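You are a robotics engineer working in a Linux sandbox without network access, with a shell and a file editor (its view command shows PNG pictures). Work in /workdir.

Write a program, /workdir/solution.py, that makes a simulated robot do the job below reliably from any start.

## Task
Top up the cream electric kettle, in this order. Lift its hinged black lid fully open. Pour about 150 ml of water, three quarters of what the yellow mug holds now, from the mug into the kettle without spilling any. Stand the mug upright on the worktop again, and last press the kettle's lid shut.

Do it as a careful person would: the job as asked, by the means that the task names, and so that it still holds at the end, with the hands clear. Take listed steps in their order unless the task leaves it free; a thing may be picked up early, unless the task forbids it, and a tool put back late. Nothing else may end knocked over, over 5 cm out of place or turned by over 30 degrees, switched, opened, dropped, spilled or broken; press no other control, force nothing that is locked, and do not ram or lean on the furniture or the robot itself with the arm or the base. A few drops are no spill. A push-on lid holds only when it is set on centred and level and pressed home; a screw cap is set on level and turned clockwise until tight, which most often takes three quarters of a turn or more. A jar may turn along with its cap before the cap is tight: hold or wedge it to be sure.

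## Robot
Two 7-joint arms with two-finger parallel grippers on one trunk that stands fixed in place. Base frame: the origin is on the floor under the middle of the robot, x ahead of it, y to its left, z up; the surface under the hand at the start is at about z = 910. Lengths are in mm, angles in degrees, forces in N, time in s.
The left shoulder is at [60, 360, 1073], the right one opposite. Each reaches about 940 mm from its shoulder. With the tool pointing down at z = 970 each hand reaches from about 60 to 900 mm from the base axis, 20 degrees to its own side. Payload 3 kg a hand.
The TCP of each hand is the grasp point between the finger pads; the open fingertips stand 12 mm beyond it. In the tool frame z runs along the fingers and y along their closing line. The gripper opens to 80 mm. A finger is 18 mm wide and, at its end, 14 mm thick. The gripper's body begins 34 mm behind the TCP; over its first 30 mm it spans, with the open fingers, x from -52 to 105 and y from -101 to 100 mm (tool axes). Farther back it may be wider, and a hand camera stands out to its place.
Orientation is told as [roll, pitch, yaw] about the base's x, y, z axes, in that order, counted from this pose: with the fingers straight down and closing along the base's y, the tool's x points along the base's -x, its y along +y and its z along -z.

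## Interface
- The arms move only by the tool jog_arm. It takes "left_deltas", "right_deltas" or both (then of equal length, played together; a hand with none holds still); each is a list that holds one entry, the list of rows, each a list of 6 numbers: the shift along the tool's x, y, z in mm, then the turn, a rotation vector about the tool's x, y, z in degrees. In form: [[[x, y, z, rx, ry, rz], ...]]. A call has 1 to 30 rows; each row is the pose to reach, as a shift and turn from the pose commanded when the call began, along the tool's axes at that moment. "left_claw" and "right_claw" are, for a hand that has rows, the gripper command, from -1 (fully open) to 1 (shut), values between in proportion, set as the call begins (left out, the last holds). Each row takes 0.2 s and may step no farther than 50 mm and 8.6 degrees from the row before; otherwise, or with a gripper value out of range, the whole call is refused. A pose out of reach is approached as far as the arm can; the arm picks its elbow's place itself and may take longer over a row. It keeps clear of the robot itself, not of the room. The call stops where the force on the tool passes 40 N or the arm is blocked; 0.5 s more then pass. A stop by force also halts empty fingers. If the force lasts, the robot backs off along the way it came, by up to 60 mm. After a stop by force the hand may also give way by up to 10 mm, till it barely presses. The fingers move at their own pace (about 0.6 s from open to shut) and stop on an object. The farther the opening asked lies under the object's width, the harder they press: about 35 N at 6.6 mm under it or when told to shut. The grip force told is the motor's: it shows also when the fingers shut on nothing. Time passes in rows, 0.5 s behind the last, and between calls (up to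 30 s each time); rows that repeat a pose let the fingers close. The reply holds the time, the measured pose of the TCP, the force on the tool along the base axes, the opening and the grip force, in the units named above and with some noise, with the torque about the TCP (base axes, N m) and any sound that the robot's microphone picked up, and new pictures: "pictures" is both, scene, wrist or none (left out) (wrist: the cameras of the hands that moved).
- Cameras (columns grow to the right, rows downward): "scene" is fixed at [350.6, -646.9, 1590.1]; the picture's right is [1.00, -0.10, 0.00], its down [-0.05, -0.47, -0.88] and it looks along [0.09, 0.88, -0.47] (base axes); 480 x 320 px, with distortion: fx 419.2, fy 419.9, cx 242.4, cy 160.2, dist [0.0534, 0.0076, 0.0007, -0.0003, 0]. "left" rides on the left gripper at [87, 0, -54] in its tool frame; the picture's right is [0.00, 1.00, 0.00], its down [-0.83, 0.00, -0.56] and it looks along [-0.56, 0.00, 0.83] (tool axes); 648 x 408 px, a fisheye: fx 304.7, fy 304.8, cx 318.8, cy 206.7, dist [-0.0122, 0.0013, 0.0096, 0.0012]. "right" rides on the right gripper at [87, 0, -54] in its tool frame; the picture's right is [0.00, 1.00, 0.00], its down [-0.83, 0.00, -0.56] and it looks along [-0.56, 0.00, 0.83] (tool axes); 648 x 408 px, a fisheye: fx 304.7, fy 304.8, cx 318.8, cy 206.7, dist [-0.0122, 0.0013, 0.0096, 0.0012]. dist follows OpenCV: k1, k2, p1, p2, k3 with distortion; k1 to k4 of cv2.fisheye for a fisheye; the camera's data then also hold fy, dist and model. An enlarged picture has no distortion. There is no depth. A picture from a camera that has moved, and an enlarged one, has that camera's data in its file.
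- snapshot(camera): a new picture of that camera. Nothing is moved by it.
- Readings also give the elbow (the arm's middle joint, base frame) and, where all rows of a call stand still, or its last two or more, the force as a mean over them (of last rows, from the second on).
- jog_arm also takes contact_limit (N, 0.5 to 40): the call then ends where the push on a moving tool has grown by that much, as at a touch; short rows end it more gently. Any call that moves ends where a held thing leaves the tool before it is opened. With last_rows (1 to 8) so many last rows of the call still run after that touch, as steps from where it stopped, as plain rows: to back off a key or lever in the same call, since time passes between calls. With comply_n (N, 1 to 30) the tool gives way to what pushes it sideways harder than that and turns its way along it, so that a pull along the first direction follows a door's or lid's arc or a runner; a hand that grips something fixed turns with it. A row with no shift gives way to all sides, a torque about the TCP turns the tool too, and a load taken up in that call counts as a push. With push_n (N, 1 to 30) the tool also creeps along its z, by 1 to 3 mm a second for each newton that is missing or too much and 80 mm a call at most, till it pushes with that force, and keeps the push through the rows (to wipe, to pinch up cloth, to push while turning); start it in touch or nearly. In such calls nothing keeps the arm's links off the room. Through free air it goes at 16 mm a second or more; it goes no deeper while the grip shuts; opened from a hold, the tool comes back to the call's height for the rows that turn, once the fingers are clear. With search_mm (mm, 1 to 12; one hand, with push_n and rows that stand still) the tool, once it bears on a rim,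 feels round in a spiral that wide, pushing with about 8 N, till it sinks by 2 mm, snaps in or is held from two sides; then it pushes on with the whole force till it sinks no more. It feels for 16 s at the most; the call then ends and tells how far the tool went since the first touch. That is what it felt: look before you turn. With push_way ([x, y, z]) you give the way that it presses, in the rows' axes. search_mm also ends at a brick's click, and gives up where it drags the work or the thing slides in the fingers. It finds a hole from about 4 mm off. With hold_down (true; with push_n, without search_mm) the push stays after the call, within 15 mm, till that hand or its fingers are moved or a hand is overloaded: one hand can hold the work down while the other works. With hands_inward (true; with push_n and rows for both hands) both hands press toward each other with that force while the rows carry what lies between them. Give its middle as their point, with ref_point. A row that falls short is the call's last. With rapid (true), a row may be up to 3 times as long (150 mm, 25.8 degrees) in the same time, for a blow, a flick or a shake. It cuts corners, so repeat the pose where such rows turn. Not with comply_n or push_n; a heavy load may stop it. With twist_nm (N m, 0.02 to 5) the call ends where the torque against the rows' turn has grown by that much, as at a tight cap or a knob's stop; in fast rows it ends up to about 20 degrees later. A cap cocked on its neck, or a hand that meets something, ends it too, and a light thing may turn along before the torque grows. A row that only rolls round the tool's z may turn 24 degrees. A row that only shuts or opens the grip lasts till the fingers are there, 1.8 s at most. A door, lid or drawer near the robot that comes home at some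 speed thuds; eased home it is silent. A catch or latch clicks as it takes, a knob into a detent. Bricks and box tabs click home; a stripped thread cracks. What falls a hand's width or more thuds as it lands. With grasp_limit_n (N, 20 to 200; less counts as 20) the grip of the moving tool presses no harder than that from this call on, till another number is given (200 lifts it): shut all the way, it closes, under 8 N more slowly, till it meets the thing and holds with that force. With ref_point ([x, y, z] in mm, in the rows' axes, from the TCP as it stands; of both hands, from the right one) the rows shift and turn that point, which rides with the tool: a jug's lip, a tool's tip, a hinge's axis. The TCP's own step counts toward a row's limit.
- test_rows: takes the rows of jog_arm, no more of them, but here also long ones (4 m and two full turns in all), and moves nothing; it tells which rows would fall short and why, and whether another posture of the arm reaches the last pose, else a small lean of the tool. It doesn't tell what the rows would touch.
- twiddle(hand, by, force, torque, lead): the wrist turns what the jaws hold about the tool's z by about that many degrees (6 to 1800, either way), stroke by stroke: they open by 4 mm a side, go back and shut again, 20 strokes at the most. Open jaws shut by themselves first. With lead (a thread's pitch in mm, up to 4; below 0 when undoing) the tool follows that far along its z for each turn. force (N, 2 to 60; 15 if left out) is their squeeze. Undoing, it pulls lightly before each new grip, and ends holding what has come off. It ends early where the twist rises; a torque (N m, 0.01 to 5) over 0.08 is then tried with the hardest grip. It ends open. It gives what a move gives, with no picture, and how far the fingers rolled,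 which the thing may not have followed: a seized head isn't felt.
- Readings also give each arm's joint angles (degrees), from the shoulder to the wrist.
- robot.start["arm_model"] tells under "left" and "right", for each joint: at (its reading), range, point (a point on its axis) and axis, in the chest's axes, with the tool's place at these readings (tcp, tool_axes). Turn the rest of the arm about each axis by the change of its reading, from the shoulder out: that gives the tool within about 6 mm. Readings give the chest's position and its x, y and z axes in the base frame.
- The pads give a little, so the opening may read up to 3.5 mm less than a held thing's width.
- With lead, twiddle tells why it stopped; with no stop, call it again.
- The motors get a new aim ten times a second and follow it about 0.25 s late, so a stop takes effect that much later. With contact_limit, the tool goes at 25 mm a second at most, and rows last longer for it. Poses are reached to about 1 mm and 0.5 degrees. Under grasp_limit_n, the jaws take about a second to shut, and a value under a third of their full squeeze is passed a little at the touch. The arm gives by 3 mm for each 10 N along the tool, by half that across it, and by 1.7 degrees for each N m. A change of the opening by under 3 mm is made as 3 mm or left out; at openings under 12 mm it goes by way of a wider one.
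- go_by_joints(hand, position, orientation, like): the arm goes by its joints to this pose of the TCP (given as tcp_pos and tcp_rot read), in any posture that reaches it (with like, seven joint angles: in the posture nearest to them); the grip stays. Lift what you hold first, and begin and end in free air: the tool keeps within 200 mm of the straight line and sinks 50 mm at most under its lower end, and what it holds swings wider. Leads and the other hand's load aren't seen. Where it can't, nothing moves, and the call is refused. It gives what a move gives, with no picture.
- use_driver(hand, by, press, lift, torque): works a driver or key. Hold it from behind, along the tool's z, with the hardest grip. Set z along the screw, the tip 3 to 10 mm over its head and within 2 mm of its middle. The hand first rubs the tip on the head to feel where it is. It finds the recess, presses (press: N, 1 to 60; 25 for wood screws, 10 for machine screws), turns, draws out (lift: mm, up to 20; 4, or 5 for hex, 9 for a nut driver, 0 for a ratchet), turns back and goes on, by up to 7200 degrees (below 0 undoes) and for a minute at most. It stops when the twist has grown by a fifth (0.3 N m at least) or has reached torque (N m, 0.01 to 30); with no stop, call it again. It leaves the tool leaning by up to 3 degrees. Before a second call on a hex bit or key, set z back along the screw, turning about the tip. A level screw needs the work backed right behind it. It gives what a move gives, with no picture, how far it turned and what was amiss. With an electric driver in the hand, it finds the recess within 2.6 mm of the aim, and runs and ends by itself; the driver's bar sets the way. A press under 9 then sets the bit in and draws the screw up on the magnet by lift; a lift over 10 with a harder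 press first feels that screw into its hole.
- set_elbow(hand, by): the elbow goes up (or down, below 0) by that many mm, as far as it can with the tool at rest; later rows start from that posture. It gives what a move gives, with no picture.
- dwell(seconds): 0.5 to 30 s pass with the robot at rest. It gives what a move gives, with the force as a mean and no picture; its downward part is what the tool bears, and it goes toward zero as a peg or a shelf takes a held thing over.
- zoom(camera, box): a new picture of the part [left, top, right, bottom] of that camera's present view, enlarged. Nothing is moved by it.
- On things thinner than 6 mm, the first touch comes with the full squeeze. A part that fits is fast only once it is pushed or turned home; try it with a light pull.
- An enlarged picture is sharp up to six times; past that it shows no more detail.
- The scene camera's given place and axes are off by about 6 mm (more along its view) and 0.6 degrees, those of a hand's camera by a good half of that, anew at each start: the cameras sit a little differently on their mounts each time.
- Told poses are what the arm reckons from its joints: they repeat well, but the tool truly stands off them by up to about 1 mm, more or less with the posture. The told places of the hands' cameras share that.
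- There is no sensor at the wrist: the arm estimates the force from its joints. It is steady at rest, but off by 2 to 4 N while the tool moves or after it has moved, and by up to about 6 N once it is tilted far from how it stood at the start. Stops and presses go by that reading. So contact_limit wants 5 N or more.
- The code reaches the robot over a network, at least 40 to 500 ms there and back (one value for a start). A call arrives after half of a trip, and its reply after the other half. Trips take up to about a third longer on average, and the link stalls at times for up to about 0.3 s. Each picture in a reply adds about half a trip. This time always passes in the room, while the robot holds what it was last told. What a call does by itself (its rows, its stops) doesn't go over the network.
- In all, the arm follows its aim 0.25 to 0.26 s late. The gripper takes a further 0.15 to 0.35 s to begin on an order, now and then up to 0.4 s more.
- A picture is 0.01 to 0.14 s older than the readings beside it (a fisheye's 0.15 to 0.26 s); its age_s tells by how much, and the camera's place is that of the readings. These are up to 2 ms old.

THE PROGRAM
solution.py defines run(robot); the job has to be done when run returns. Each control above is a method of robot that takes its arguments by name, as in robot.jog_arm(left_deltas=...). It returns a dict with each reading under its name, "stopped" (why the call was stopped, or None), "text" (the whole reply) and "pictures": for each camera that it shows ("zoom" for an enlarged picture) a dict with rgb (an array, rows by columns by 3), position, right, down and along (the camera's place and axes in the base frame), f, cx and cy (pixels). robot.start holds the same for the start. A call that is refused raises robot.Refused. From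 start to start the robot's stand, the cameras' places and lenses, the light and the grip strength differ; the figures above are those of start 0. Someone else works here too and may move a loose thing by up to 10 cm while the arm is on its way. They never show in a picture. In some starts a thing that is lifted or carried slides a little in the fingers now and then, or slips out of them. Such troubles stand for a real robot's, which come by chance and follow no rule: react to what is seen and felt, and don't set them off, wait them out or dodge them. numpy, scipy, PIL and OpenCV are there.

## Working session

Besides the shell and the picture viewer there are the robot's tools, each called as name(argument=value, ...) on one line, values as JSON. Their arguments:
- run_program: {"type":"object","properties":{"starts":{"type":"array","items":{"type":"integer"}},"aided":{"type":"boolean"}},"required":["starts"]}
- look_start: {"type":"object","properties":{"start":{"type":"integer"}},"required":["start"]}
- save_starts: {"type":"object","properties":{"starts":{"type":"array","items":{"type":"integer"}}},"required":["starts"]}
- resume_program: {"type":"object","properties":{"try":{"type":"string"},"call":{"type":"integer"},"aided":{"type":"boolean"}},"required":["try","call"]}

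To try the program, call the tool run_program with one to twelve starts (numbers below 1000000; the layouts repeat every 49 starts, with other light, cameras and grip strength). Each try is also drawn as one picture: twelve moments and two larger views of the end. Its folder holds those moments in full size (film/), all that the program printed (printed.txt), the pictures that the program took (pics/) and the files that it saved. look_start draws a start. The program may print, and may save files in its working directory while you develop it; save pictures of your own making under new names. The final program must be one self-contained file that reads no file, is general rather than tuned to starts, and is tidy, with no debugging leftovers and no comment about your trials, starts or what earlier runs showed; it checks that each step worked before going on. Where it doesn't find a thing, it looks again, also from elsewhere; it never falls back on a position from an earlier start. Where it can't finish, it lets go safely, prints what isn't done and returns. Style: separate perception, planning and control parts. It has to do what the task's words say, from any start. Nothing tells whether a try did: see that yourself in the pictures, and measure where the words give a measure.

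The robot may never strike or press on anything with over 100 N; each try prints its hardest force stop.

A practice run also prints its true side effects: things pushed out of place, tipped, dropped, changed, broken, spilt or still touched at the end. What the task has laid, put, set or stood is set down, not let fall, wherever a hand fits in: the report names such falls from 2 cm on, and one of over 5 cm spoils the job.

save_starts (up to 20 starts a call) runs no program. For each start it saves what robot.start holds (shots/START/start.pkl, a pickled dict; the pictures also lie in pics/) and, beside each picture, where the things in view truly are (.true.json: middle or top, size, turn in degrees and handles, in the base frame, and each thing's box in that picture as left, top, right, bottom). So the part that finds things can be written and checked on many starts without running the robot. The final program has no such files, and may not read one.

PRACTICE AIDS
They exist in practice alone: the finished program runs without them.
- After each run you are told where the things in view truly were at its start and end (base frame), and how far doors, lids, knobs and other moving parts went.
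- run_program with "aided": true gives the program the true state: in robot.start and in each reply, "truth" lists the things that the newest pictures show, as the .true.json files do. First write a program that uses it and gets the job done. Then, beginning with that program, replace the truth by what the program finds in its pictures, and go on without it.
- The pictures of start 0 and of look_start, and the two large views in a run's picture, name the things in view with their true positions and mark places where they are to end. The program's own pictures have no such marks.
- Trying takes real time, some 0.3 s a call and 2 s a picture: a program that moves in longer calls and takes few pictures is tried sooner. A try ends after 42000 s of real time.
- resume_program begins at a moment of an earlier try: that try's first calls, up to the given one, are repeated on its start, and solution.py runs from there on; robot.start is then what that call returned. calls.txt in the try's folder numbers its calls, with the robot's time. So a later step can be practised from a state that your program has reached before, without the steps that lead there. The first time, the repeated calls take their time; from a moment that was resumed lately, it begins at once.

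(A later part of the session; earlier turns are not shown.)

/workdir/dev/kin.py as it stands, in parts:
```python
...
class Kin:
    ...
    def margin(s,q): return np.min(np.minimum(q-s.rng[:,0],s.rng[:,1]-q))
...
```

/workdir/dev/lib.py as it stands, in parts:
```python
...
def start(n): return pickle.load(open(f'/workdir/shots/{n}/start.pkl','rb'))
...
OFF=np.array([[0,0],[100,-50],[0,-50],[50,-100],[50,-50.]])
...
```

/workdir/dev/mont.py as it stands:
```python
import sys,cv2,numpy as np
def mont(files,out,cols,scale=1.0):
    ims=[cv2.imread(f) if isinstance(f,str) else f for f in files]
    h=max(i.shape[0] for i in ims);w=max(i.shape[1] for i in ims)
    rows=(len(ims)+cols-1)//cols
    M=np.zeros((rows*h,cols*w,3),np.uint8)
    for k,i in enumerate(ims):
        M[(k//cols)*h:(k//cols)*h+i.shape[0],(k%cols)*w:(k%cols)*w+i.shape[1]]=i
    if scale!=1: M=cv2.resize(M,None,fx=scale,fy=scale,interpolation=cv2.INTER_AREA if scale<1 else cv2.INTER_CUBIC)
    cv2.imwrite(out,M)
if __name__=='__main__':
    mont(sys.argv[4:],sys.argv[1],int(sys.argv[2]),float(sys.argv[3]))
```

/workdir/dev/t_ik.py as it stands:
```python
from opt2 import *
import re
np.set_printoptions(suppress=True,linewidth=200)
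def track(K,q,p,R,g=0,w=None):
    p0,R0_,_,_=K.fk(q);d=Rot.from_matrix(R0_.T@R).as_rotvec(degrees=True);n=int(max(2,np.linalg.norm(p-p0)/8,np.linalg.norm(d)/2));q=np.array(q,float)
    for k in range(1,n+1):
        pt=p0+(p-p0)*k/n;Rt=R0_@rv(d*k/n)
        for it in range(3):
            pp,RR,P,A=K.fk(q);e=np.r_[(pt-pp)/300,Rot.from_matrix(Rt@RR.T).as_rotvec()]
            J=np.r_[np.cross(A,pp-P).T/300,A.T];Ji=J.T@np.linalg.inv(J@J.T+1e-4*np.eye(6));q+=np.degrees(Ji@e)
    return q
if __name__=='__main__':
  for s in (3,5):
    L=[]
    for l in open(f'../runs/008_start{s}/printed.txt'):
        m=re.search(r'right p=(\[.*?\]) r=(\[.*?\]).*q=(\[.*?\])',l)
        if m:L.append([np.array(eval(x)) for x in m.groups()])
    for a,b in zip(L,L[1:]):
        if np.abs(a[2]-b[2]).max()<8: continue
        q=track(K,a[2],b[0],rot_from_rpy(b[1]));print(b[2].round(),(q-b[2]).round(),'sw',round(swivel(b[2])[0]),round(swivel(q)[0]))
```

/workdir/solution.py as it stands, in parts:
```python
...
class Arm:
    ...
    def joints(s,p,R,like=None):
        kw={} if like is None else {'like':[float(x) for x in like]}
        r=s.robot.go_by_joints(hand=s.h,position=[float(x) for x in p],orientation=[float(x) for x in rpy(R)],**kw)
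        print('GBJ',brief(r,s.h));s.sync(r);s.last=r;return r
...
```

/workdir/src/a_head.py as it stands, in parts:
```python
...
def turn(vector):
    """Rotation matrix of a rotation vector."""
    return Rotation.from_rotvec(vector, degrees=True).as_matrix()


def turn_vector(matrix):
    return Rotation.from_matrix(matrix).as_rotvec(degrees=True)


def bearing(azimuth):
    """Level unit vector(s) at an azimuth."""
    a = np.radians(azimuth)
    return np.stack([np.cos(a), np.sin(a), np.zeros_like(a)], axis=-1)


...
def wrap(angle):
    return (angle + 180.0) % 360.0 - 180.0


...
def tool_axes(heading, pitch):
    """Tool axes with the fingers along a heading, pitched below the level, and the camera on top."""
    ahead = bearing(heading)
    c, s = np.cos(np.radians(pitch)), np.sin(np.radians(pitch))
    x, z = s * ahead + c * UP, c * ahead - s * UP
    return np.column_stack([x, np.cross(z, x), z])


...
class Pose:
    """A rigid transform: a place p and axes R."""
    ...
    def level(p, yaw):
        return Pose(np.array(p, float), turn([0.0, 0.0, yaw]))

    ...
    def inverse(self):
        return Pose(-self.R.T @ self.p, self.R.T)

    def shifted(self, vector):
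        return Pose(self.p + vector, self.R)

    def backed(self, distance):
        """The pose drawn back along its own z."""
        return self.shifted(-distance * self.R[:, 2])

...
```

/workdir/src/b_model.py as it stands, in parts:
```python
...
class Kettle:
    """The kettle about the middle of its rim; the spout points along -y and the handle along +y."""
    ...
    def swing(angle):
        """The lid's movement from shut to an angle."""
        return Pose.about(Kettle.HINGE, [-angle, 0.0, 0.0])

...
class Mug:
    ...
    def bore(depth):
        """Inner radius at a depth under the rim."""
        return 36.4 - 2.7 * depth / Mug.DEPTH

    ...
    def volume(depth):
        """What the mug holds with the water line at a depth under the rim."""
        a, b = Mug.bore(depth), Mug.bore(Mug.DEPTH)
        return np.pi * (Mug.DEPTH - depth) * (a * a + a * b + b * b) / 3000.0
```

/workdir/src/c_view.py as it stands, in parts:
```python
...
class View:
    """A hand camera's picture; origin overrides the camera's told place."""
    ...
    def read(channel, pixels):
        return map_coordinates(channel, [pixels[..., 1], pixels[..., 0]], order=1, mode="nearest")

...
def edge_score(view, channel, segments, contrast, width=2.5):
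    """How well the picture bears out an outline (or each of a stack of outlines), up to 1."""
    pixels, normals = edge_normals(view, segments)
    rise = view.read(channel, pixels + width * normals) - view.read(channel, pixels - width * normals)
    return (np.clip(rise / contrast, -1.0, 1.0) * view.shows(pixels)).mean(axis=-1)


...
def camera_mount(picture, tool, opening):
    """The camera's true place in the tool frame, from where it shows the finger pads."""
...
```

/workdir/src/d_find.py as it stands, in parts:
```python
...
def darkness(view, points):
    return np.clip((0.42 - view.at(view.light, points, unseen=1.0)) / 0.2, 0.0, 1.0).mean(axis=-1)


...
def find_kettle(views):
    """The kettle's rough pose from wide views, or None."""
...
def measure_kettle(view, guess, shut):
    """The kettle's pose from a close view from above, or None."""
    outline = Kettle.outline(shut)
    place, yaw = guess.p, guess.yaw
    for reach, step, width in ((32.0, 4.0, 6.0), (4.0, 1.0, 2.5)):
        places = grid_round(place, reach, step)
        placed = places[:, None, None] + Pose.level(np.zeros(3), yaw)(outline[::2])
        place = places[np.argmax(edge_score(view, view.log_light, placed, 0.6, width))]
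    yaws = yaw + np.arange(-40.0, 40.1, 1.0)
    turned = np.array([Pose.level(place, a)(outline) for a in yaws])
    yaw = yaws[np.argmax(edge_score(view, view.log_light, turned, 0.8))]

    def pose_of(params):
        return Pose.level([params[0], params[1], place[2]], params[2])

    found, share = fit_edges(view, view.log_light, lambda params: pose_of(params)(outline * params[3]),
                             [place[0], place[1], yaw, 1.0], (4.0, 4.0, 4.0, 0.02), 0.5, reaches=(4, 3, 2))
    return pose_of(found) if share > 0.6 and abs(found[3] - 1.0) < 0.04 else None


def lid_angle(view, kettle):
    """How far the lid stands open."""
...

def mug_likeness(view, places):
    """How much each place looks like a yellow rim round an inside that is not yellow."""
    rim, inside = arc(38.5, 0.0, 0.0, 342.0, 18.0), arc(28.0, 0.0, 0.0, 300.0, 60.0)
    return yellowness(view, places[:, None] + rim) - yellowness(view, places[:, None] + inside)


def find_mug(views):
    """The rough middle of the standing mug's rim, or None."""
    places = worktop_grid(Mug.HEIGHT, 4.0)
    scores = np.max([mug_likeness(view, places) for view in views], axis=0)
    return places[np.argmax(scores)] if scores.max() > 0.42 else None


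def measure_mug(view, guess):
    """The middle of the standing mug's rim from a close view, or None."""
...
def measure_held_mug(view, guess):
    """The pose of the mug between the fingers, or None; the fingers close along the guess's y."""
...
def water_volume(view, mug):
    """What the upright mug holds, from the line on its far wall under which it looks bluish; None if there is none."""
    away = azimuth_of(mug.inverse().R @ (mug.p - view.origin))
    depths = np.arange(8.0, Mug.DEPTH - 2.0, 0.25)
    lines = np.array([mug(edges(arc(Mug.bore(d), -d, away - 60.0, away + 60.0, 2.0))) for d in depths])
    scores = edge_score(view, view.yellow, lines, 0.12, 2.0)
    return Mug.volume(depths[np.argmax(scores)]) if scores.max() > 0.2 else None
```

View /workdir/dev/m1.png

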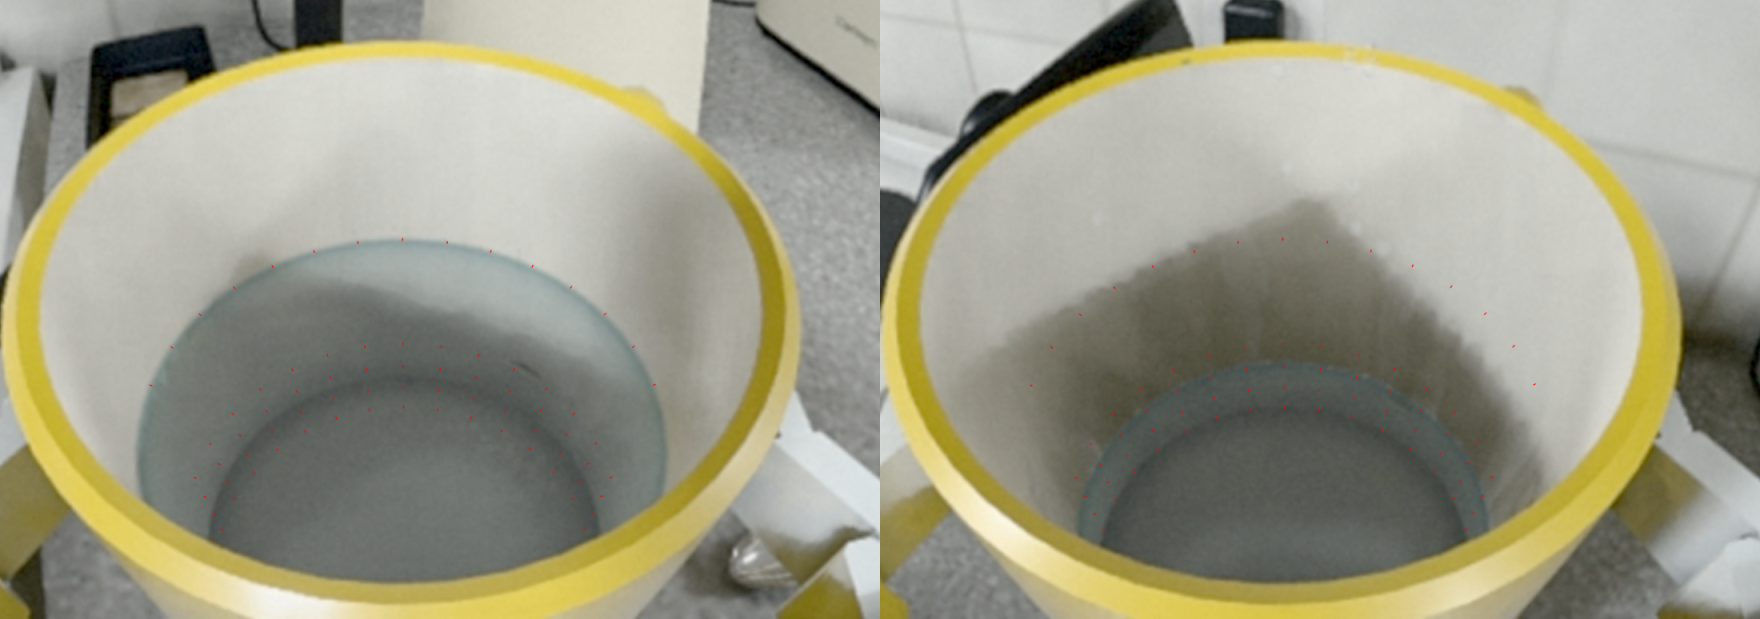

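```bash
cd /workdir/src && python3 - <<'EOF'
s=open('d_find.py').read()
s=s.replace('''    """The kettle's pose from a close view from above, or None."""
    outline = Kettle.outline(shut)
    place, yaw = guess.p, guess.yaw
    for reach, step, width in ((32.0, 4.0, 6.0), (4.0, 1.0, 2.5)):''','''    """The kettle's pose from a close view from above, or None; it may have been moved since the guess."""
    outline = Kettle.outline(shut)
    place, yaw = guess.p, guess.yaw
    for reach, step, width in ((112.0, 4.0, 6.0), (4.0, 1.0, 2.5)):''')
s=s.replace('''def mug_likeness(''','''def kettle_in_place(view, kettle):
    """Whether a view from the side shows the handle, the open lid and the body where they should be."""
    lid = Kettle.swing(Kettle.OPEN)([[0.0, 40.0, 8.0], [0.0, 25.0, 8.0], [0.0, 10.0, 8.0]])
    dark = darkness(view, kettle(np.concatenate([Kettle.HANDLE[:3], lid])))
    return dark > 0.6 and darkness(view, kettle(arc(60.0, -20.0, 140.0, 220.0, 20.0))) < 0.3


def mug_likeness(''')
s=s.replace('''    scores = edge_score(view, view.yellow, lines, 0.12, 2.0)
    return Mug.volume(depths[np.argmax(scores)]) if scores.max() > 0.2 else None''','''    scores = gaussian_filter1d(edge_score(view, view.yellow, lines, 0.2, 2.0), 2.0)
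    return Mug.volume(depths[np.argmax(scores)]) if scores.max() > 0.15 else None''')
open('d_find.py','w').write(s)
EOF
cat > e_plan.py <<'EOF'
# ======================================================================================
# Planning
# ======================================================================================

ASKED, SHARE = 150.0, 0.75
LEFT_PARK = Pose(np.array([250.0, 400.0, 1330.0]), TOOL_DOWN)
RIGHT_TURN = [Pose(np.array([380.0, -200.0, 1300.0]), turn([0.0, 0.0, yaw]) @ TOOL_DOWN) for yaw in (90.0, 180.0)]
LOOKOUTS = [Pose(np.array([400.0, y, 1270.0]), tool_axes(0.0, 42.0)) for y in (-150.0, 0.0, -300.0)]

# Joints of the right arm with its elbow out, in which the wrist tips the mug without a flip.
ELBOW_OUT = np.array([120.0, -53.0, -55.0, 149.0, -132.0, 94.0, -74.0])

# The mug in the tool frame as it is meant to be held; the mug's x is the way that the fingers point.
MUG_HOLD = Pose(np.array([35.5, 0.0, 4.0]), np.array([[0.0, 0.0, 1.0], [0.0, -1.0, 0.0], [1.0, 0.0, 0.0]]))
HANDLE_AIM, HANDLE_RANGE = -58.0, (-68.0, -30.0)
LIP_AZIMUTH = 30.0

# By tilt: the way of the pour, and how far the lip is beyond and above the middle of the kettle's rim.
# This keeps the hand off the open lid and the mug's wet side over the opening.
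POUR_PATH = np.array([[0.0, 30.0, -30.0, 104.0],
                      [12.0, 45.0, 0.0, 92.0],
                      [25.0, 57.0, 12.0, 80.0],
                      [32.0, 60.0, 18.0, 75.0],
                      [44.0, 60.0, 22.0, 68.0],
                      [60.0, 60.0, 20.0, 55.0],
                      [76.0, 60.0, 15.0, 30.0],
                      [88.0, 60.0, 12.0, 22.0]])
BRINK = 30.0
FLOW_LAG = 4.5


def straight(start, goal, step, swing, eased=False):
    """Poses from start to goal, at most a step and a swing apart."""
    distance, angle = start.gap(goal)
    rows = max(distance / step, angle / swing, 1.0)
    shares = np.linspace(0.0, 1.0, int(np.ceil(rows * (np.pi / 2.0 if eased else 1.0))) + 1)[1:]
    if eased:
        shares = (1.0 - np.cos(np.pi * shares)) / 2.0
    vector = turn_vector(start.R.T @ goal.R)
    return [Pose(start.p + s * (goal.p - start.p), start.R @ turn(s * vector)) for s in shares]


def kettle_view(kettle):
    return kettle @ Pose(np.array([-125.0, 0.0, 135.0]), tool_axes(0.0, 42.0))


def kettle_front(kettle):
    """A way point from which the hand gets round the open lid."""
    return kettle @ Pose(np.array([-155.0, 60.0, 115.0]), tool_axes(-5.0, 40.0))


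def knob_grip(kettle, angle):
    return kettle @ Kettle.swing(angle) @ Pose(Kettle.KNOB, tool_axes(10.0, 40.0))


def handle_press(kettle):
    """The left hand with its shut fingertips on top of the kettle's handle, camera underneath."""
    axes = tool_axes(-90.0, 35.0) @ turn([0.0, 0.0, 180.0])
    return kettle @ Pose(Kettle.HANDLE_TOP - axes @ [9.0, 0.0, 12.0], axes)


def mug_view(rim, heading):
    return Pose(rim - 45.0 * bearing(heading) + 80.0 * UP, tool_axes(heading, 35.0))


def mug_grip(rim, heading):
    return Pose.level(rim, heading) @ MUG_HOLD.inverse()


def grip_heading(handle):
    """The heading that leaves the mug's handle clear of the fingers and of the lip, or None."""
    heading = float(np.clip(wrap(handle - HANDLE_AIM), -35.0, 50.0))
    return heading if HANDLE_RANGE[0] <= wrap(handle - heading) <= HANDLE_RANGE[1] else None


def hold_is_sound(hold):
    """Whether the mug sits well enough in the fingers to pour from."""
    slip = MUG_HOLD.inverse() @ hold
    return abs(slip.p[0]) < 9.0 and -16.0 < slip.p[2] < 5.0 and MUG_HOLD.gap(hold)[1] < 12.0


def waiting_pose(kettle):
    """The upright mug in front of the kettle, with room to swing the elbow."""
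    return kettle @ Pose.level([-200.0, 30.0, 140.0], 0.0)


def pouring_pose(kettle, tilt):
    """The mug over the kettle at a tilt."""
    way, beyond, above = (np.interp(tilt, POUR_PATH[:, 0], POUR_PATH[:, k]) for k in (1, 2, 3))
    axes = turn(tilt * bearing(way + 90.0)) @ turn([0.0, 0.0, way - LIP_AZIMUTH])
    return kettle @ Pose(beyond * bearing(way) + above * UP - axes @ (Mug.LIP * bearing(LIP_AZIMUTH)), axes)


def amount_to_pour(volume):
    return (ASKED + SHARE * volume) / 2.0


def tilt_leaving(volume):
    """The tilt at which a brisk pour leaves a volume in the mug."""
    radius = Mug.bore(Mug.DEPTH / 2.0)
    across = np.linspace(-radius, radius, 201)
    strips = 2.0 * np.sqrt(np.maximum(radius ** 2 - across ** 2, 0.0)) * (across[1] - across[0])
    tilts = np.arange(83.0, 35.0, -0.5)
    kept = np.maximum(Mug.DEPTH - np.outer(np.tan(np.radians(tilts)), radius - across), 0.0) @ strips / 1000.0
    return float(np.interp(volume, kept, tilts)) + FLOW_LAG


def pour_tilts(peak):
    """Tilts row by row: briskly in, so that the stream leaves the lip, sharply back, and a wait for the drips."""
    forth = np.linspace(BRINK, peak, int(np.ceil((peak - BRINK) / 5.0)) + 1)[1:]
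    back = np.linspace(peak, BRINK, int(np.ceil((peak - BRINK) / 8.0)) + 1)[1:]
    return [*forth, *[peak] * 5, *back, *[BRINK] * 5]


EOF
cat > f_arm.py <<'EOF'
# ======================================================================================
# Control
# ======================================================================================

OPEN, AJAR, SHUT = -1.0, -0.1, 1.0


class Failed(Exception):
    """A step that can't be done."""


class Arm:
    """One arm, with its gripper and its camera."""

    def __init__(self, robot, hand):
        self.robot, self.hand, self.reply = robot, hand, robot.start
        self.aim = self.pose
        self.mounts = []

    @property
    def pose(self):
        axes = Rotation.from_euler("xyz", self.reading("tcp_rot"), degrees=True).as_matrix() @ TOOL_DOWN
        return Pose(self.reading("tcp_pos"), axes)

    def reading(self, name):
        return np.array(self.reply[f"{self.hand}_{name}"], float)

    def holds(self, width):
        return abs(self.reading("grip_width") - width) < 5.0 and self.reading("grip_force") > 8.0

    def follow(self, poses, claw=None, **options):
        """Runs through poses, one a row; False if the arm was stopped or fell short."""
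        if claw is not None:
            options[f"{self.hand}_claw"] = claw
        for first in range(0, len(poses), 30):
            batch = poses[first:first + 30]
            steps = [self.aim.inverse() @ pose for pose in batch]
            rows = [[*map(float, step.p), *map(float, turn_vector(step.R))] for step in steps]
            self.reply = self.robot.jog_arm(**{f"{self.hand}_deltas": [rows]}, **options)
            self.aim = batch[-1]
            distance, angle = self.pose.gap(self.aim)
            if self.reply["stopped"] or distance > 12.0 or angle > 5.0:
                self.aim = self.pose
                return False
        return True

    def go(self, goal, step=30.0, swing=6.0, eased=False, **options):
        """A straight move through free air."""
        if not self.follow(straight(self.aim, goal, step, swing, eased), **options):
            raise Failed(f"the {self.hand} hand didn't get where it should: {self.reply['stopped'] or 'out of reach'}")

    def feel(self, goal, limit, **options):
        """A slow straight move that ends at a touch; True if it got to the goal."""
        return self.follow(straight(self.aim, goal, 5.0, 2.0), contact_limit=limit, **options)

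    def grip(self, claw):
        self.follow([self.aim] * 5, claw)

    def press_down(self, force):
        """Leans on what is under the hand till the hand is moved again."""
        self.follow([self.aim] * 5, push_n=force, push_way=(-self.aim.R[2]).tolist(), hold_down=True)
        self.aim = self.pose

    def change_posture(self, joints):
        """Swings the elbow towards a posture, and leaves the tool where it is."""
        angles = Rotation.from_matrix(self.aim.R @ TOOL_DOWN).as_euler("xyz", degrees=True)
        self.reply = self.robot.go_by_joints(hand=self.hand, position=self.aim.p.tolist(),
                                             orientation=angles.tolist(), like=joints.tolist())
        self.aim = self.pose

    def look(self, calibrate=False):
        """A view from where the hand has come to rest."""
        self.follow([self.aim], pictures="wrist")
        self.aim = self.pose
        return self.view(calibrate)

    def view(self, calibrate):
        """The view in the last reply; with empty fingers in it, it also shows how the camera is mounted."""
        picture = self.reply["pictures"][self.hand]
        mount = camera_mount(picture, self.pose, float(self.reading("grip_width"))) if calibrate else None
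        if mount is not None:
            self.mounts.append(mount)
        return View(picture, self.pose(np.median(self.mounts, axis=0)) if self.mounts else None)


EOF
cat > g_job.py <<'EOF'
class Job:
    """The steps of the job, and what is known of the kettle and the mug."""

    def __init__(self, robot):
        self.left, self.right = Arm(robot, "left"), Arm(robot, "right")
        self.kettle = None
        self.rim, self.heading = None, 0.0
        self.hold = None
        self.posture = None
        self.full = self.water = None

    # ---- looking ----

    def survey(self):
        views = [self.left.view(False), self.right.view(True)]
        self.kettle, self.rim = find_kettle(views), find_mug(views)
        self.left.go(Pose(np.array([280.0, self.left.aim.p[1], LEFT_PARK.p[2]]), LEFT_PARK.R))
        self.left.go(LEFT_PARK)
        for pose in RIGHT_TURN:
            self.right.go(pose, swing=8.0)

    def guesses(self, known, find):
        """Where a thing may be: where it was last seen, then where it shows from other places."""
        if known is not None:
            yield known
        for lookout in LOOKOUTS:
            self.right.go(self.right.aim.shifted(max(lookout.p[2] - self.right.aim.p[2], 0.0) * UP))
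            self.right.go(lookout)
            view = self.right.look()
            guess = find([view, self.left.look()])
            guess = find([view]) if guess is None else guess
            if guess is not None:
                yield guess

    def locate_kettle(self):
        """Measures the kettle from above; returns how far its lid is open."""
        for guess in self.guesses(self.kettle, find_kettle):
            for _ in range(3):
                self.right.go(kettle_view(guess), claw=OPEN)
                view = self.right.look(calibrate=True)
                fits = [(shut, measure_kettle(view, guess, shut)) for shut in (True, False)]
                fits = [(kettle, lid_angle(view, kettle), shut) for shut, kettle in fits if kettle is not None]
                if not fits:
                    break
                kettle, angle, _ = max(fits, key=lambda fit: (fit[1] < 20.0) == fit[2])
                moved, guess = kettle.gap(guess)[0], kettle
                if moved < 25.0:
                    self.kettle = kettle
                    return angle
        raise Failed("the kettle isn't to be found")

    def see_mug(self, view):
        rough = find_mug([view])
        return None if rough is None else measure_mug(view, rough)

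    def locate_mug(self):
        """Measures the standing mug from above; returns the view."""
        for guess in self.guesses(self.rim, find_mug):
            for _ in range(3):
                self.right.go(mug_view(guess, self.heading), claw=OPEN)
                view = self.right.look(calibrate=True)
                rim = self.see_mug(view)
                if rim is None:
                    break
                moved, guess = np.linalg.norm(rim - guess), rim
                if moved < 20.0:
                    self.rim = rim
                    return view
        raise Failed("no upright mug is to be found")

    def see_hold(self):
        """Measures how the mug sits in the fingers; returns the view, and whether it is there."""
        view = self.right.look()
        mug = measure_held_mug(view, self.right.pose @ MUG_HOLD)
        self.hold = None if mug is None else self.right.pose.inverse() @ mug
        return view

    # ---- the lid ----

    def take_knob(self, angle):
        self.right.feel(knob_grip(self.kettle, angle), 10.0)
        self.right.grip(SHUT)
        return self.right.holds(Kettle.KNOB_WIDTH)

    def leave_knob(self):
        self.right.grip(AJAR)
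        self.right.go(self.right.aim.backed(70.0), step=15.0)

    def swing_lid(self, angles, **options):
        arrived = self.right.follow([knob_grip(self.kettle, angle) for angle in angles], **options)
        return arrived and self.right.holds(Kettle.KNOB_WIDTH)

    def steady_kettle(self, force):
        press = handle_press(self.kettle)
        self.left.go(press.shifted(self.kettle.R @ [0.0, 60.0, 60.0]), swing=8.0, claw=SHUT)
        self.left.go(press.shifted(14.0 * UP), step=15.0)
        if not self.left.feel(press.shifted(-10.0 * UP), 6.0):
            self.left.press_down(force)

    def free_kettle(self):
        self.left.go(self.left.aim.shifted(self.kettle.R @ [0.0, 15.0, 30.0]), step=10.0)
        self.left.go(self.left.aim.shifted(self.kettle.R @ [0.0, 50.0, 30.0]))
        self.left.go(LEFT_PARK, swing=8.0, claw=OPEN)

    def unlatch_lid(self, force):
        """Pulls the lid off its catch while the other hand keeps the kettle down; True with the knob in hand."""
        self.right.go(knob_grip(self.kettle, 0.0).backed(85.0), claw=AJAR)
        kettle = measure_kettle(self.right.look(), self.kettle, shut=True)
        if kettle is None or kettle.gap(self.kettle)[0] > 10.0:
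            return False
        self.kettle = kettle
        self.steady_kettle(force)
        unlatched = self.take_knob(0.0) and self.swing_lid(np.arange(1.0, 15.1, 1.0))
        if not unlatched:
            self.leave_knob()
        self.free_kettle()
        return unlatched

    def reach_knob(self, angle):
        """Takes the knob of a lid that is off its catch."""
        self.right.go(kettle_front(self.kettle), claw=AJAR)
        self.right.go(knob_grip(self.kettle, angle).backed(70.0))
        if self.take_knob(angle):
            return True
        self.leave_knob()
        self.right.go(kettle_front(self.kettle))
        return False

    def open_lid(self):
        angle = self.locate_kettle()
        for force in (20.0, 25.0, 30.0, 30.0):
            if angle >= 72.0:
                return
            if self.unlatch_lid(force) if angle < 12.0 else self.reach_knob(angle):
                self.swing_lid([*np.arange(max(angle, 15.0) + 4.0, Kettle.OPEN, 4.0), Kettle.OPEN + 1.0])
                self.leave_knob()
                self.right.go(kettle_front(self.kettle))
            angle = self.locate_kettle()
        if angle < 72.0:
            raise Failed("the lid doesn't open")

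    def press_lid_home(self, force):
        """Brings the lid in hand down on its catch; True at the click."""
        if not self.right.feel(knob_grip(self.kettle, -4.0), force):
            print("touch")
        return "click" in self.right.reply["text"]

    def shut_lid(self):
        angle = self.locate_kettle()
        for force in (20.0, 30.0, 38.0):
            angle = Kettle.OPEN if angle >= 72.0 else angle
            clicked = False
            if self.reach_knob(angle):
                if angle < 12.0 or self.swing_lid([*np.arange(angle - 4.0, 8.0, -4.0), 7.0]):
                    clicked = self.press_lid_home(force)
                self.leave_knob()
            angle = self.locate_kettle()
            if clicked and angle < 8.0:
                return
        raise Failed("the lid doesn't latch")
EOF
cat > z_run.py <<'EOF'


def run(robot):
    job = Job(robot)
    job.survey()
    job.open_lid()
    job.locate_mug()
    job.right.go(kettle_front(job.kettle))
    job.shut_lid()
EOF
cd ../dev && cat > spy.py <<'EOF'


# ---------------- development wrapper ----------------
import time as _time
_real_run = run


class _Spy:
    def __init__(s, robot):
        s._r = robot; s.start = robot.start; s.Refused = robot.Refused; s.n = 0; s.seen = {}
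        s.truth(robot.start)
    def truth(s, r):
        for t in r.get('truth', []):
            if t['name'] in ('mug', 'kettle', 'kettle lid'):
                d = {k: t[k] for k in ('centre', 'yaw', 'tilt', 'now') if k in t}
                if s.seen.get(t['name']) != d: print('      TRUE', t['name'], d)
                s.seen[t['name']] = d
    def __getattr__(s, name):
        def call(**kw):
            r = getattr(s._r, name)(**kw); s.n += 1
            h = kw.get('hand') or ('left' if 'left_deltas' in kw else 'right')
            opts = {k: v for k, v in kw.items() if not k.endswith('deltas') and k not in ('hand', 'push_way', 'position', 'orientation', 'like')}
            rows = len(kw[h + '_deltas'][0]) if h + '_deltas' in kw else name
            print(f"#{s.n} t={r['t']} [{rows}] {h} p={r[h+'_tcp_pos']} r={r[h+'_tcp_rot']} F={r[h+'_wrist_force']} w={r[h+'_grip_width']} g={r[h+'_grip_force']} q={[round(x) for x in r[h+'_joint angles']]} {opts or ''} {'STOP '+str(r['stopped']) if r['stopped'] else ''}")
            extra = [l for l in r['text'].split('\n') if l and not l.startswith(('t:', 'left_', 'right_', 'chest', 'pictures')) and 'joints allow' not in l]
            if extra: print('      ', extra)
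            s.truth(r)
            return r
        return call


def _show(x):
    if isinstance(x, Pose): return f"Pose({np.round(x.p, 1)}, {np.round(turn_vector(x.R), 1)})"
    return None if x is None else np.round(x, 1)


def _trace(name):
    f = globals()[name]
    def g(*a, **k):
        t = _time.process_time(); x = f(*a, **k); print('      >', name, [b for b in a if isinstance(b, bool)] or '', _show(x), f'{_time.process_time()-t:.2f}s'); return x
    globals()[name] = g


for _n in ('find_kettle', 'find_mug', 'measure_kettle', 'lid_angle', 'measure_mug', 'handle_azimuth', 'measure_held_mug', 'water_volume', 'camera_mount', 'kettle_in_place', 'tilt_leaving'):
    _trace(_n)


def run(robot):
    t = _time.time()
    try:
        _real_run(_Spy(robot))
    finally:
        print('WALL', round(_time.time() - t))
EOF
cat > build.sh <<'EOF'
#!/bin/sh
# build.sh [spy]
cd /workdir; cat src/*.py > solution.py; [ "$1" = spy ] && cat dev/spy.py >> solution.py; python3 -c "import ast;ast.parse(open('solution.py').read())" && wc -l solution.py
EOF
chmod +x build.sh; ./build.sh spy; cat > t_left.py <<'EOF'
from t_ik import *
exec(open('lib.py').read().split('def pic')[0])
L=Kin('left');OFF=np.array([[0,0],[100,-50],[0,-50],[50,-100],[50,-50.]])
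for l in range(5):
    k=Pose.level(np.r_[np.array([620,-38.])+OFF[l],1122],0);q=np.array([23.6,-60.0,-12.4,123.9,-11.7,114.9,12.1]);P=handle_press(k)
    for T in (P.shifted(np.array([0,60,60.])),P,P.shifted(np.array([0,65,60.])),LEFT_PARK):
        q=track(L,q,T.p,T.R);pts=L.fk(q)[2];print(l,T.p.round(),q.round(),round(L.margin(q)),'elbow',pts[3].round(),'wrist',pts[5].round(),pts[6].round())
print([round(tilt_leaving(v),1) for v in (30,40,50,60,81,100,200)])
EOF
python3 t_left.py
```

```text
847 solution.py
0 [ 620.  113. 1186.] [112. -43. -83. 114.  10.  48. -74.] 52 elbow [ 214.  521. 1312.] wrist [ 535.  296. 1285.] [ 620.  195. 1244.]
0 [ 620.   53. 1126.] [124. -44. -91. 116.  10.  37. -75.] 40 elbow [ 251.  496. 1300.] wrist [ 535.  235. 1227.] [ 620.  135. 1184.]
0 [ 620.  118. 1186.] [112. -43. -83. 114.  10.  48. -74.] 52 elbow [ 212.  523. 1311.] wrist [ 535.  301. 1285.] [ 620.  200. 1244.]
0 [ 250.  400. 1330.] [ 23. -60. -12. 124. -11. 115.  12.] 39 elbow [-148.  465. 1302.] wrist [ 164.  418. 1537.] [ 250.  400. 1430.]
1 [ 720.   63. 1186.] [ 144.  -40. -111.   87.   17.   55.  -78.] 20 elbow [ 288.  428. 1297.] wrist [ 634.  243. 1290.] [ 720.  145. 1244.]
1 [ 720.    3. 1126.] [ 153.  -44. -115.   88.   15.   46.  -78.] 11 elbow [ 313.  405. 1274.] wrist [ 634.  183. 1230.] [ 720.   85. 1184.]
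1 [ 720.   68. 1186.] [ 144.  -40. -111.   87.   18.   55.  -78.] 20 elbow [ 286.  431. 1297.] wrist [ 634.  248. 1290.] [ 720.  150. 1244.]
1 [ 250.  400. 1330.] [ 22. -60. -12. 124. -11. 115.  11.] 39 elbow [-148.  463. 1302.] wrist [ 164.  417. 1537.] [ 250.  400. 1430.]
2 [ 620.   63. 1186.] [120. -36. -88. 111.  18.  45. -77.] 44 elbow [ 222.  479. 1330.] wrist [ 534.  244. 1288.] [ 620.  145. 1244.]
2 [ 620.    3. 1126.] [134. -39. -97. 112.  18.  35. -78.] 30 elbow [ 260.  452. 1314.] wrist [ 534.  183. 1230.] [ 620.   85. 1184.]
2 [ 620.   68. 1186.] [119. -36. -87. 112.  18.  45. -77.] 45 elbow [ 220.  481. 1330.] wrist [ 534.  249. 1289.] [ 620.  150. 1244.]
2 [ 250.  400. 1330.] [ 23. -60. -12. 124. -11. 115.  12.] 39 elbow [-148.  464. 1302.] wrist [ 164.  418. 1537.] [ 250.  400. 1430.]
3 [ 670.   13. 1186.] [ 144.  -31. -110.   96.   27.   49.  -80.] 20 elbow [ 257.  407. 1329.] wrist [ 583.  191. 1293.] [ 670.   95. 1244.]
3 [ 670.  -47. 1126.] [ 155.  -37. -116.   96.   24.   40.  -80.] 9 elbow [ 291.  384. 1302.] wrist [ 583.  131. 1232.] [ 670.   35. 1184.]
3 [ 670.   18. 1186.] [ 143.  -31. -110.   97.   27.   49.  -80.] 21 elbow [ 256.  410. 1330.] wrist [ 583.  196. 1293.] [ 670.  100. 1244.]
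3 [ 250.  400. 1330.] [ 22. -60. -12. 124. -11. 115.  11.] 39 elbow [-148.  464. 1302.] wrist [ 164.  417. 1537.] [ 250.  400. 1430.]
4 [ 670.   63. 1186.] [ 132.  -36. -101.  100.   19.   50.  -78.] 32 elbow [ 253.  452. 1320.] wrist [ 584.  242. 1290.] [ 670.  145. 1244.]
4 [ 670.    3. 1126.] [ 143.  -40. -107.  101.   17.   40.  -78.] 21 elbow [ 286.  429. 1298.] wrist [ 584.  182. 1231.] [ 670.   85. 1184.]
4 [ 670.   68. 1186.] [ 131.  -36. -100.  100.   19.   50.  -79.] 33 elbow [ 251.  454. 1320.] wrist [ 584.  247. 1291.] [ 670.  150. 1244.]
4 [ 250.  400. 1330.] [ 22. -60. -12. 124. -11. 115.  11.] 39 elbow [-148.  464. 1302.] wrist [ 164.  417. 1537.] [ 250.  400. 1430.]
[82.1, 79.5, 77.0, 74.7, 70.4, 66.8, 49.2]
```

run_program(starts=[1,2,3,4,6,7,8,9,10,11,12,13], aided=true)

```text
start 1: the program ran to its end; ended at 89 s after 39 calls; force stops 0; side effects: none; picture: runs/009_start1/film.png
truly, at the start (base frame, mm): kettle lid middle [719.0, -85.0, 1125.0], turned to -0.0 degrees (shut 0.0, open 82.0); mug middle [499.0, 64.0, 956.0], turned -60.0 degrees; kettle middle [720.0, -57.0, 1024.0], turned 90.0 degrees; cooker side unit worktop top [688.0, -1200.0, 910.0], turned -90.0 degrees
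truly, at the end (base frame, mm): kettle lid middle [721.0, -84.0, 1125.0], turned to -0.0 degrees (shut 0.0, open 82.0); mug middle [499.0, 64.0, 956.0], turned -60.0 degrees; kettle middle [721.0, -56.0, 1024.0], turned 91.0 degrees; kettle base middle [720.0, -88.0, 921.0], turned 90.0 degrees; teaspoon middle [470.0, -110.0, 917.0], turned 80.0 degrees; kettle switch middle [817.0, -30.0, 948.0], turned to 0.0 degrees (shut 0.0, open 14.0); kettle base socket switch middle [991.0, 30.0, 1163.0], turned to 10.0 degrees (shut -10.0, open 10.0); toaster lever middle [701.0, -450.0, 1036.0], slid to -0.0 (shut 0.0, open 76.0); kettle base plug middle [994.0, 30.0, 1100.0], turned -90.0 degrees
truly, parts that move: kettle lid turns from 0 (shut) to 82 (open) degrees: -0 at the start, -0 to 81.8 on the way, -0 at the end; kettle switch turns from 0 (shut) to 14 (open) degrees: 0 at the start, 0 to 0 on the way, 0 at the end; kettle base socket switch turns from -10 (shut) to 10 (open) degrees: 10 at the start, 10 to 10 on the way, 10 at the end; toaster lever slides from 0 (shut) to 76 (open) mm: -0 at the start, -0 to -0 on the way, -0 at the end; toaster socket switch turns from -10 (shut) to 10 (open) degrees: 10 at the start, 10 to 10 on the way, 10 at the end; toaster cancel button slides from 0 (shut) to 2 (open) mm: -0 at the start, -0 to -0 on the way, -0 at the end; cooker oven dial turns from 0 (shut) to 260 (open) degrees: 0 at the start, 0 to 0 on the way, 0 at the end; cooker front right knob turns from 180 (shut) to 0 (open) degrees: 180 at the start, 180 to 180 on the way, 180 at the end
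, -179.0] F=[-0.4, 1.4, -1.0] w=79.9 g=0.0 q=[57, -15, -25, 121, -49, 37, -120] {'pictures': 'wrist'} 
      > camera_mount  [ 85.6  -2.2 -56.2] 0.12s
      > measure_kettle [True] None 0.10s
      > measure_kettle [False] Pose([ 721.2  -87.9 1122. ], [0.  0.  1.7]) 0.09s
      > lid_angle  80.0 0.02s
#30 t=66.6 [3] right p=[564.5, -32.1, 1236.9] r=[0.1, 50.0, 176.6] F=[-0.8, 0.5, 0.3] w=44.0 g=0.1 q=[57, -11, -17, 120, -55, 44, -106] {'right_claw': -0.1} 
#31 t=70.0 [14] right p=[664.3, 28.8, 1218.3] r=[77.3, -0.5, -127.4] F=[-1.1, 2.5, 1.3] w=44.0 g=0.0 q=[62, 25, -18, 84, -73, 77, -165]  
#32 t=73.6 [15] right p=[718.2, -13.1, 1202.2] r=[77.3, -0.4, -127.4] F=[-1.7, 2.2, 1.9] w=44.0 g=0.1 q=[56, 27, -19, 83, -74, 70, -164] {'contact_limit': 10.0} 
#33 t=75.8 [5] right p=[718.5, -12.8, 1201.8] r=[77.2, -0.3, -127.3] F=[-2.1, 2.1, 1.3] w=23.0 g=22.8 q=[56, 27, -19, 83, -74, 70, -164] {'right_claw': 1.0} 
      TRUE kettle lid {'centre': [719.0, -35.0, 1182.0], 'now': 81.5}
      TRUE kettle {'centre': [720.0, -56.0, 1024.0], 'yaw': 91.0, 'tilt': 0}
#34 t=80.4 [19] right p=[721.3, -97.5, 1157.4] r=[9.9, 48.1, -160.6] F=[0.0, 0.6, 2.5] w=23.0 g=22.8 q=[35, 10, -15, 111, -36, 14, -143]  
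      TRUE kettle lid {'centre': [721.0, -84.0, 1131.0], 'now': 6.1}
      TRUE kettle {'centre': [721.0, -56.0, 1024.0], 'yaw': 91.0, 'tilt': 0}
#35 t=82.2 [6] right p=[721.4, -100.7, 1148.6] r=[-6.0, 50.7, -172.6] F=[0.8, 3.2, 11.1] w=23.0 g=22.8 q=[29, 10, -10, 115, -24, 5, -148] {'contact_limit': 20.0} 
       ['heard: click']
      TRUE kettle lid {'centre': [721.0, -84.0, 1125.0], 'now': -0.0}
#36 t=84.7 [5] right p=[721.4, -100.7, 1148.6] r=[-6.1, 50.7, -172.7] F=[-0.7, 0.7, 1.1] w=44.0 g=0.1 q=[29, 10, -10, 115, -24, 5, -148] {'right_claw': -0.1} 
#37 t=86.2 [5] right p=[668.9, -115.2, 1186.3] r=[-6.0, 50.2, -172.6] F=[0.5, 0.5, -0.8] w=44.0 g=0.0 q=[29, -2, -10, 123, -26, 9, -147]  
#38 t=87.7 [4] right p=[596.0, -91.7, 1256.2] r=[0.2, 47.9, -178.0] F=[-0.8, 1.4, -0.4] w=79.9 g=0.2 q=[30, -13, -1, 122, -39, 33, -127] {'right_claw': -1.0} 
#39 t=88.5 [1] right p=[596.2, -91.3, 1256.4] r=[0.2, 47.9, -177.9] F=[-0.9, 1.5, 0.4] w=79.9 g=0.1 q=[30, -13, -1, 122, -39, 33, -127] {'pictures': 'wrist'} 
      > camera_mount  [ 85.5  -2.2 -56.2] 0.15s
      > measure_kettle [True] Pose([ 722.   -87.2 1122. ], [0.  0.  2.7]) 0.09s
      > measure_kettle [False] Pose([ 723.8  -83.7 1122. ], [0.  0.  0.1]) 0.10s
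      > lid_angle  0.0 0.02s
      > lid_angle  0.0 0.02s
WALL 249

start 2: the program crashed; ended at 15 s after 5 calls; force stops 0; side effects: none; picture: runs/009_start2/film.png
truly, at the start (base frame, mm): kettle lid middle [619.0, -85.0, 1125.0], turned to -0.0 degrees (shut 0.0, open 82.0); mug middle [399.0, 64.0, 956.0], turned -60.0 degrees; kettle middle [620.0, -57.0, 1024.0], turned 90.0 degrees
truly, at the end (base frame, mm): kettle lid middle [619.0, -85.0, 1125.0], turned to -0.0 degrees (shut 0.0, open 82.0); mug middle [399.0, 64.0, 956.0], turned -60.0 degrees; kettle middle [620.0, -57.0, 1024.0], turned 90.0 degrees; teaspoon middle [370.0, -110.0, 917.0], turned 80.0 degrees; toaster lever middle [601.0, -450.0, 1036.0], slid to -0.0 (shut 0.0, open 76.0); kettle base middle [620.0, -88.0, 921.0], turned 90.0 degrees; toaster middle [632.0, -450.0, 1005.0], turned -90.0 degrees; kettle switch middle [717.0, -33.0, 948.0], turned to 0.0 degrees (shut 0.0, open 14.0); saucepan lid middle [458.0, 633.0, 1035.0], turned -60.0 degrees
truly, parts that move: kettle lid turns from 0 (shut) to 82 (open) degrees: -0 at the start, -0 to -0 on the way, -0 at the end; toaster lever slides from 0 (shut) to 76 (open) mm: -0 at the start, -0 to -0 on the way, -0 at the end; kettle switch turns from 0 (shut) to 14 (open) degrees: 0 at the start, 0 to 0 on the way, 0 at the end
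      TRUE kettle lid {'centre': [619.0, -85.0, 1125.0], 'now': -0.0}
      TRUE mug {'centre': [399.0, 64.0, 956.0], 'yaw': -60.0, 'tilt': 0}
      TRUE kettle {'centre': [620.0, -57.0, 1024.0], 'yaw': 90.0, 'tilt': 0}
      > camera_mount  [ 91.9  -1.8 -53.5] 0.14s
      > find_kettle  Pose([ 616.  -88. 1122.], [  0.   0. 175.]) 0.09s
      > find_mug  [ 392.    80.  1002.5] 0.38s
#1 t=2.3 [5] left p=[279.8, 130.2, 1330.0] r=[0.0, 0.1, 0.1] F=[-0.1, -0.3, 1.4] w=80.0 g=0.1 q=[21, -40, 14, 115, 9, 104, 34]  
#2 t=5.1 [10] left p=[249.6, 400.5, 1329.4] r=[-0.2, 0.1, -0.1] F=[0.9, -0.1, 1.5] w=80.0 g=0.1 q=[19, -59, -11, 124, -10, 114, 9]  
#3 t=8.2 [12] right p=[379.9, -200.4, 1299.9] r=[0.3, 0.0, 90.1] F=[-0.4, -0.6, 0.8] w=80.0 g=0.0 q=[36, -33, -6, 116, -3, 97, -60]  
#4 t=11.3 [12] right p=[380.2, -199.6, 1299.7] r=[0.1, 0.1, -179.6] F=[0.2, -0.1, 0.2] w=80.0 g=0.0 q=[58, -36, -20, 116, -12, 98, -140]  
#5 t=15.0 [30] right p=[479.9, -167.0, 1287.6] r=[-19.2, 10.1, -130.5] F=[0.5, -0.6, 1.2] w=80.0 g=0.0 q=[80, -28, -49, 106, 0, 89, -197] {'right_claw': -1.0} STOP stopped in row 11 (right hand): the arm was blocked (hand on something outside); the commanded pose is now the measured one
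       ['the right wrist leant on something, up to 44 N', 'stops so far: 1', 'stopped in row 11 (right hand): the arm was blocked (hand on something outside); the commanded pose is now the measured one']
WALL 39
Traceback (most recent call last):
  File "solution.py", line 845, in run
    _real_run(_Spy(robot))
    ~~~~~~~~~^^^^^^^^^^^^^
  File "solution.py", line 791, in run
    job.open_lid()
    ~~~~~~~~~~~~^^
  File "solution.py", line 755, in open_lid
    angle = self.locate_kettle()
  File "solution.py", line 664, in locate_kettle
    self.right.go(kettle_view(guess), claw=OPEN)
    ~~~~~~~~~~~~~^^^^^^^^^^^^^^^^^^^^^^^^^^^^^^^
  File "solution.py", line 590, in go
    raise Failed(f"the {self.hand} hand didn't get where it should: {self.reply['stopped'] or 'out of reach'}")
<run_path>.Failed: the right hand didn't get where it should: stopped in row 11 (right hand): the arm was blocked (hand on something outside); the commanded pose is now the measured one

start 3: the program ran to its end; ended at 98 s after 39 calls; force stops 0; side effects: none; picture: runs/009_start3/film.png
truly, at the start (base frame, mm): kettle lid middle [669.0, -135.0, 1125.0], turned to -0.0 degrees (shut 0.0, open 82.0); mug middle [449.0, 14.0, 956.0], turned -60.0 degrees; kettle middle [670.0, -107.0, 1024.0], turned 90.0 degrees; cooker side unit worktop top [638.0, -1250.0, 910.0], turned -90.0 degrees
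truly, at the end (base frame, mm): kettle lid middle [670.0, -134.0, 1125.0], turned to -0.0 degrees (shut 0.0, open 82.0); mug middle [449.0, 14.0, 956.0], turned -60.0 degrees; kettle middle [670.0, -106.0, 1024.0], turned 91.0 degrees; kettle base middle [670.0, -138.0, 921.0], turned 90.0 degrees; teaspoon middle [420.0, -160.0, 917.0], turned 80.0 degrees; kettle switch middle [766.0, -80.0, 948.0], turned to 0.0 degrees (shut 0.0, open 14.0); kettle base socket switch middle [941.0, -20.0, 1163.0], turned to 10.0 degrees (shut -10.0, open 10.0); toaster lever middle [651.0, -500.0, 1036.0], slid to -0.0 (shut 0.0, open 76.0); kettle base plug middle [944.0, -20.0, 1100.0], turned -90.0 degrees; saucepan lid middle [508.0, 583.0, 1035.0], turned -60.0 degrees
truly, parts that move: kettle lid turns from 0 (shut) to 82 (open) degrees: -0 at the start, -0 to 82 on the way, -0 at the end; kettle switch turns from 0 (shut) to 14 (open) degrees: 0 at the start, 0 to 0 on the way, 0 at the end; kettle base socket switch turns from -10 (shut) to 10 (open) degrees: 10 at the start, 10 to 10 on the way, 10 at the end; toaster lever slides from 0 (shut) to 76 (open) mm: -0 at the start, -0 to -0 on the way, -0 at the end; toaster socket switch turns from -10 (shut) to 10 (open) degrees: 10 at the start, 10 to 10 on the way, 10 at the end; toaster cancel button slides from 0 (shut) to 2 (open) mm: -0 at the start, -0 to -0 on the way, -0 at the end; cooker oven dial turns from 0 (shut) to 260 (open) degrees: 0 at the start, 0 to 0 on the way, 0 at the end; cooker front right knob turns from 180 (shut) to 0 (open) degrees: 180 at the start, 180 to 180 on the way, 180 at the end
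1.0} 
#29 t=72.3 [1] right p=[546.2, -139.9, 1256.9] r=[-0.4, 48.2, -179.4] F=[0.5, -1.8, 2.1] w=79.7 g=0.1 q=[51, -27, -21, 132, -51, 39, -120] {'pictures': 'wrist'} 
      > camera_mount  [ 87.6  -3.7 -55.2] 0.11s
      > measure_kettle [True] None 0.09s
      > measure_kettle [False] Pose([ 671.3 -136.9 1122. ], [0. 0. 1.]) 0.09s
      > lid_angle  81.0 0.02s
#30 t=74.2 [3] right p=[515.1, -79.6, 1237.3] r=[0.5, 50.2, 176.6] F=[0.7, -4.7, 1.1] w=43.7 g=0.0 q=[50, -23, -11, 131, -56, 45, -105] {'right_claw': -0.1} 
#31 t=77.8 [14] right p=[615.7, -19.8, 1218.4] r=[77.1, -0.3, -128.2] F=[-1.3, -1.8, -1.6] w=43.7 g=0.1 q=[52, 12, -4, 101, -79, 81, -159]  
#32 t=81.4 [14] right p=[669.6, -62.3, 1202.5] r=[77.1, -0.2, -128.1] F=[-3.4, -0.7, 0.9] w=43.7 g=0.1 q=[47, 14, -7, 100, -81, 74, -159] {'contact_limit': 10.0} 
#33 t=83.7 [5] right p=[669.5, -62.3, 1202.5] r=[77.1, -0.2, -128.1] F=[-2.6, -0.8, 1.0] w=22.9 g=42.1 q=[47, 14, -7, 100, -81, 74, -159] {'right_claw': 1.0} 
      TRUE kettle lid {'centre': [669.0, -85.0, 1182.0], 'now': 81.9}
#34 t=88.3 [19] right p=[671.2, -146.0, 1158.3] r=[10.1, 48.3, -161.1] F=[-2.1, -3.2, 4.5] w=22.9 g=41.9 q=[32, -1, -15, 124, -45, 12, -137]  
      TRUE kettle lid {'centre': [670.0, -134.0, 1131.0], 'now': 6.6}
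      TRUE kettle {'centre': [670.0, -106.0, 1024.0], 'yaw': 91.0, 'tilt': 0}
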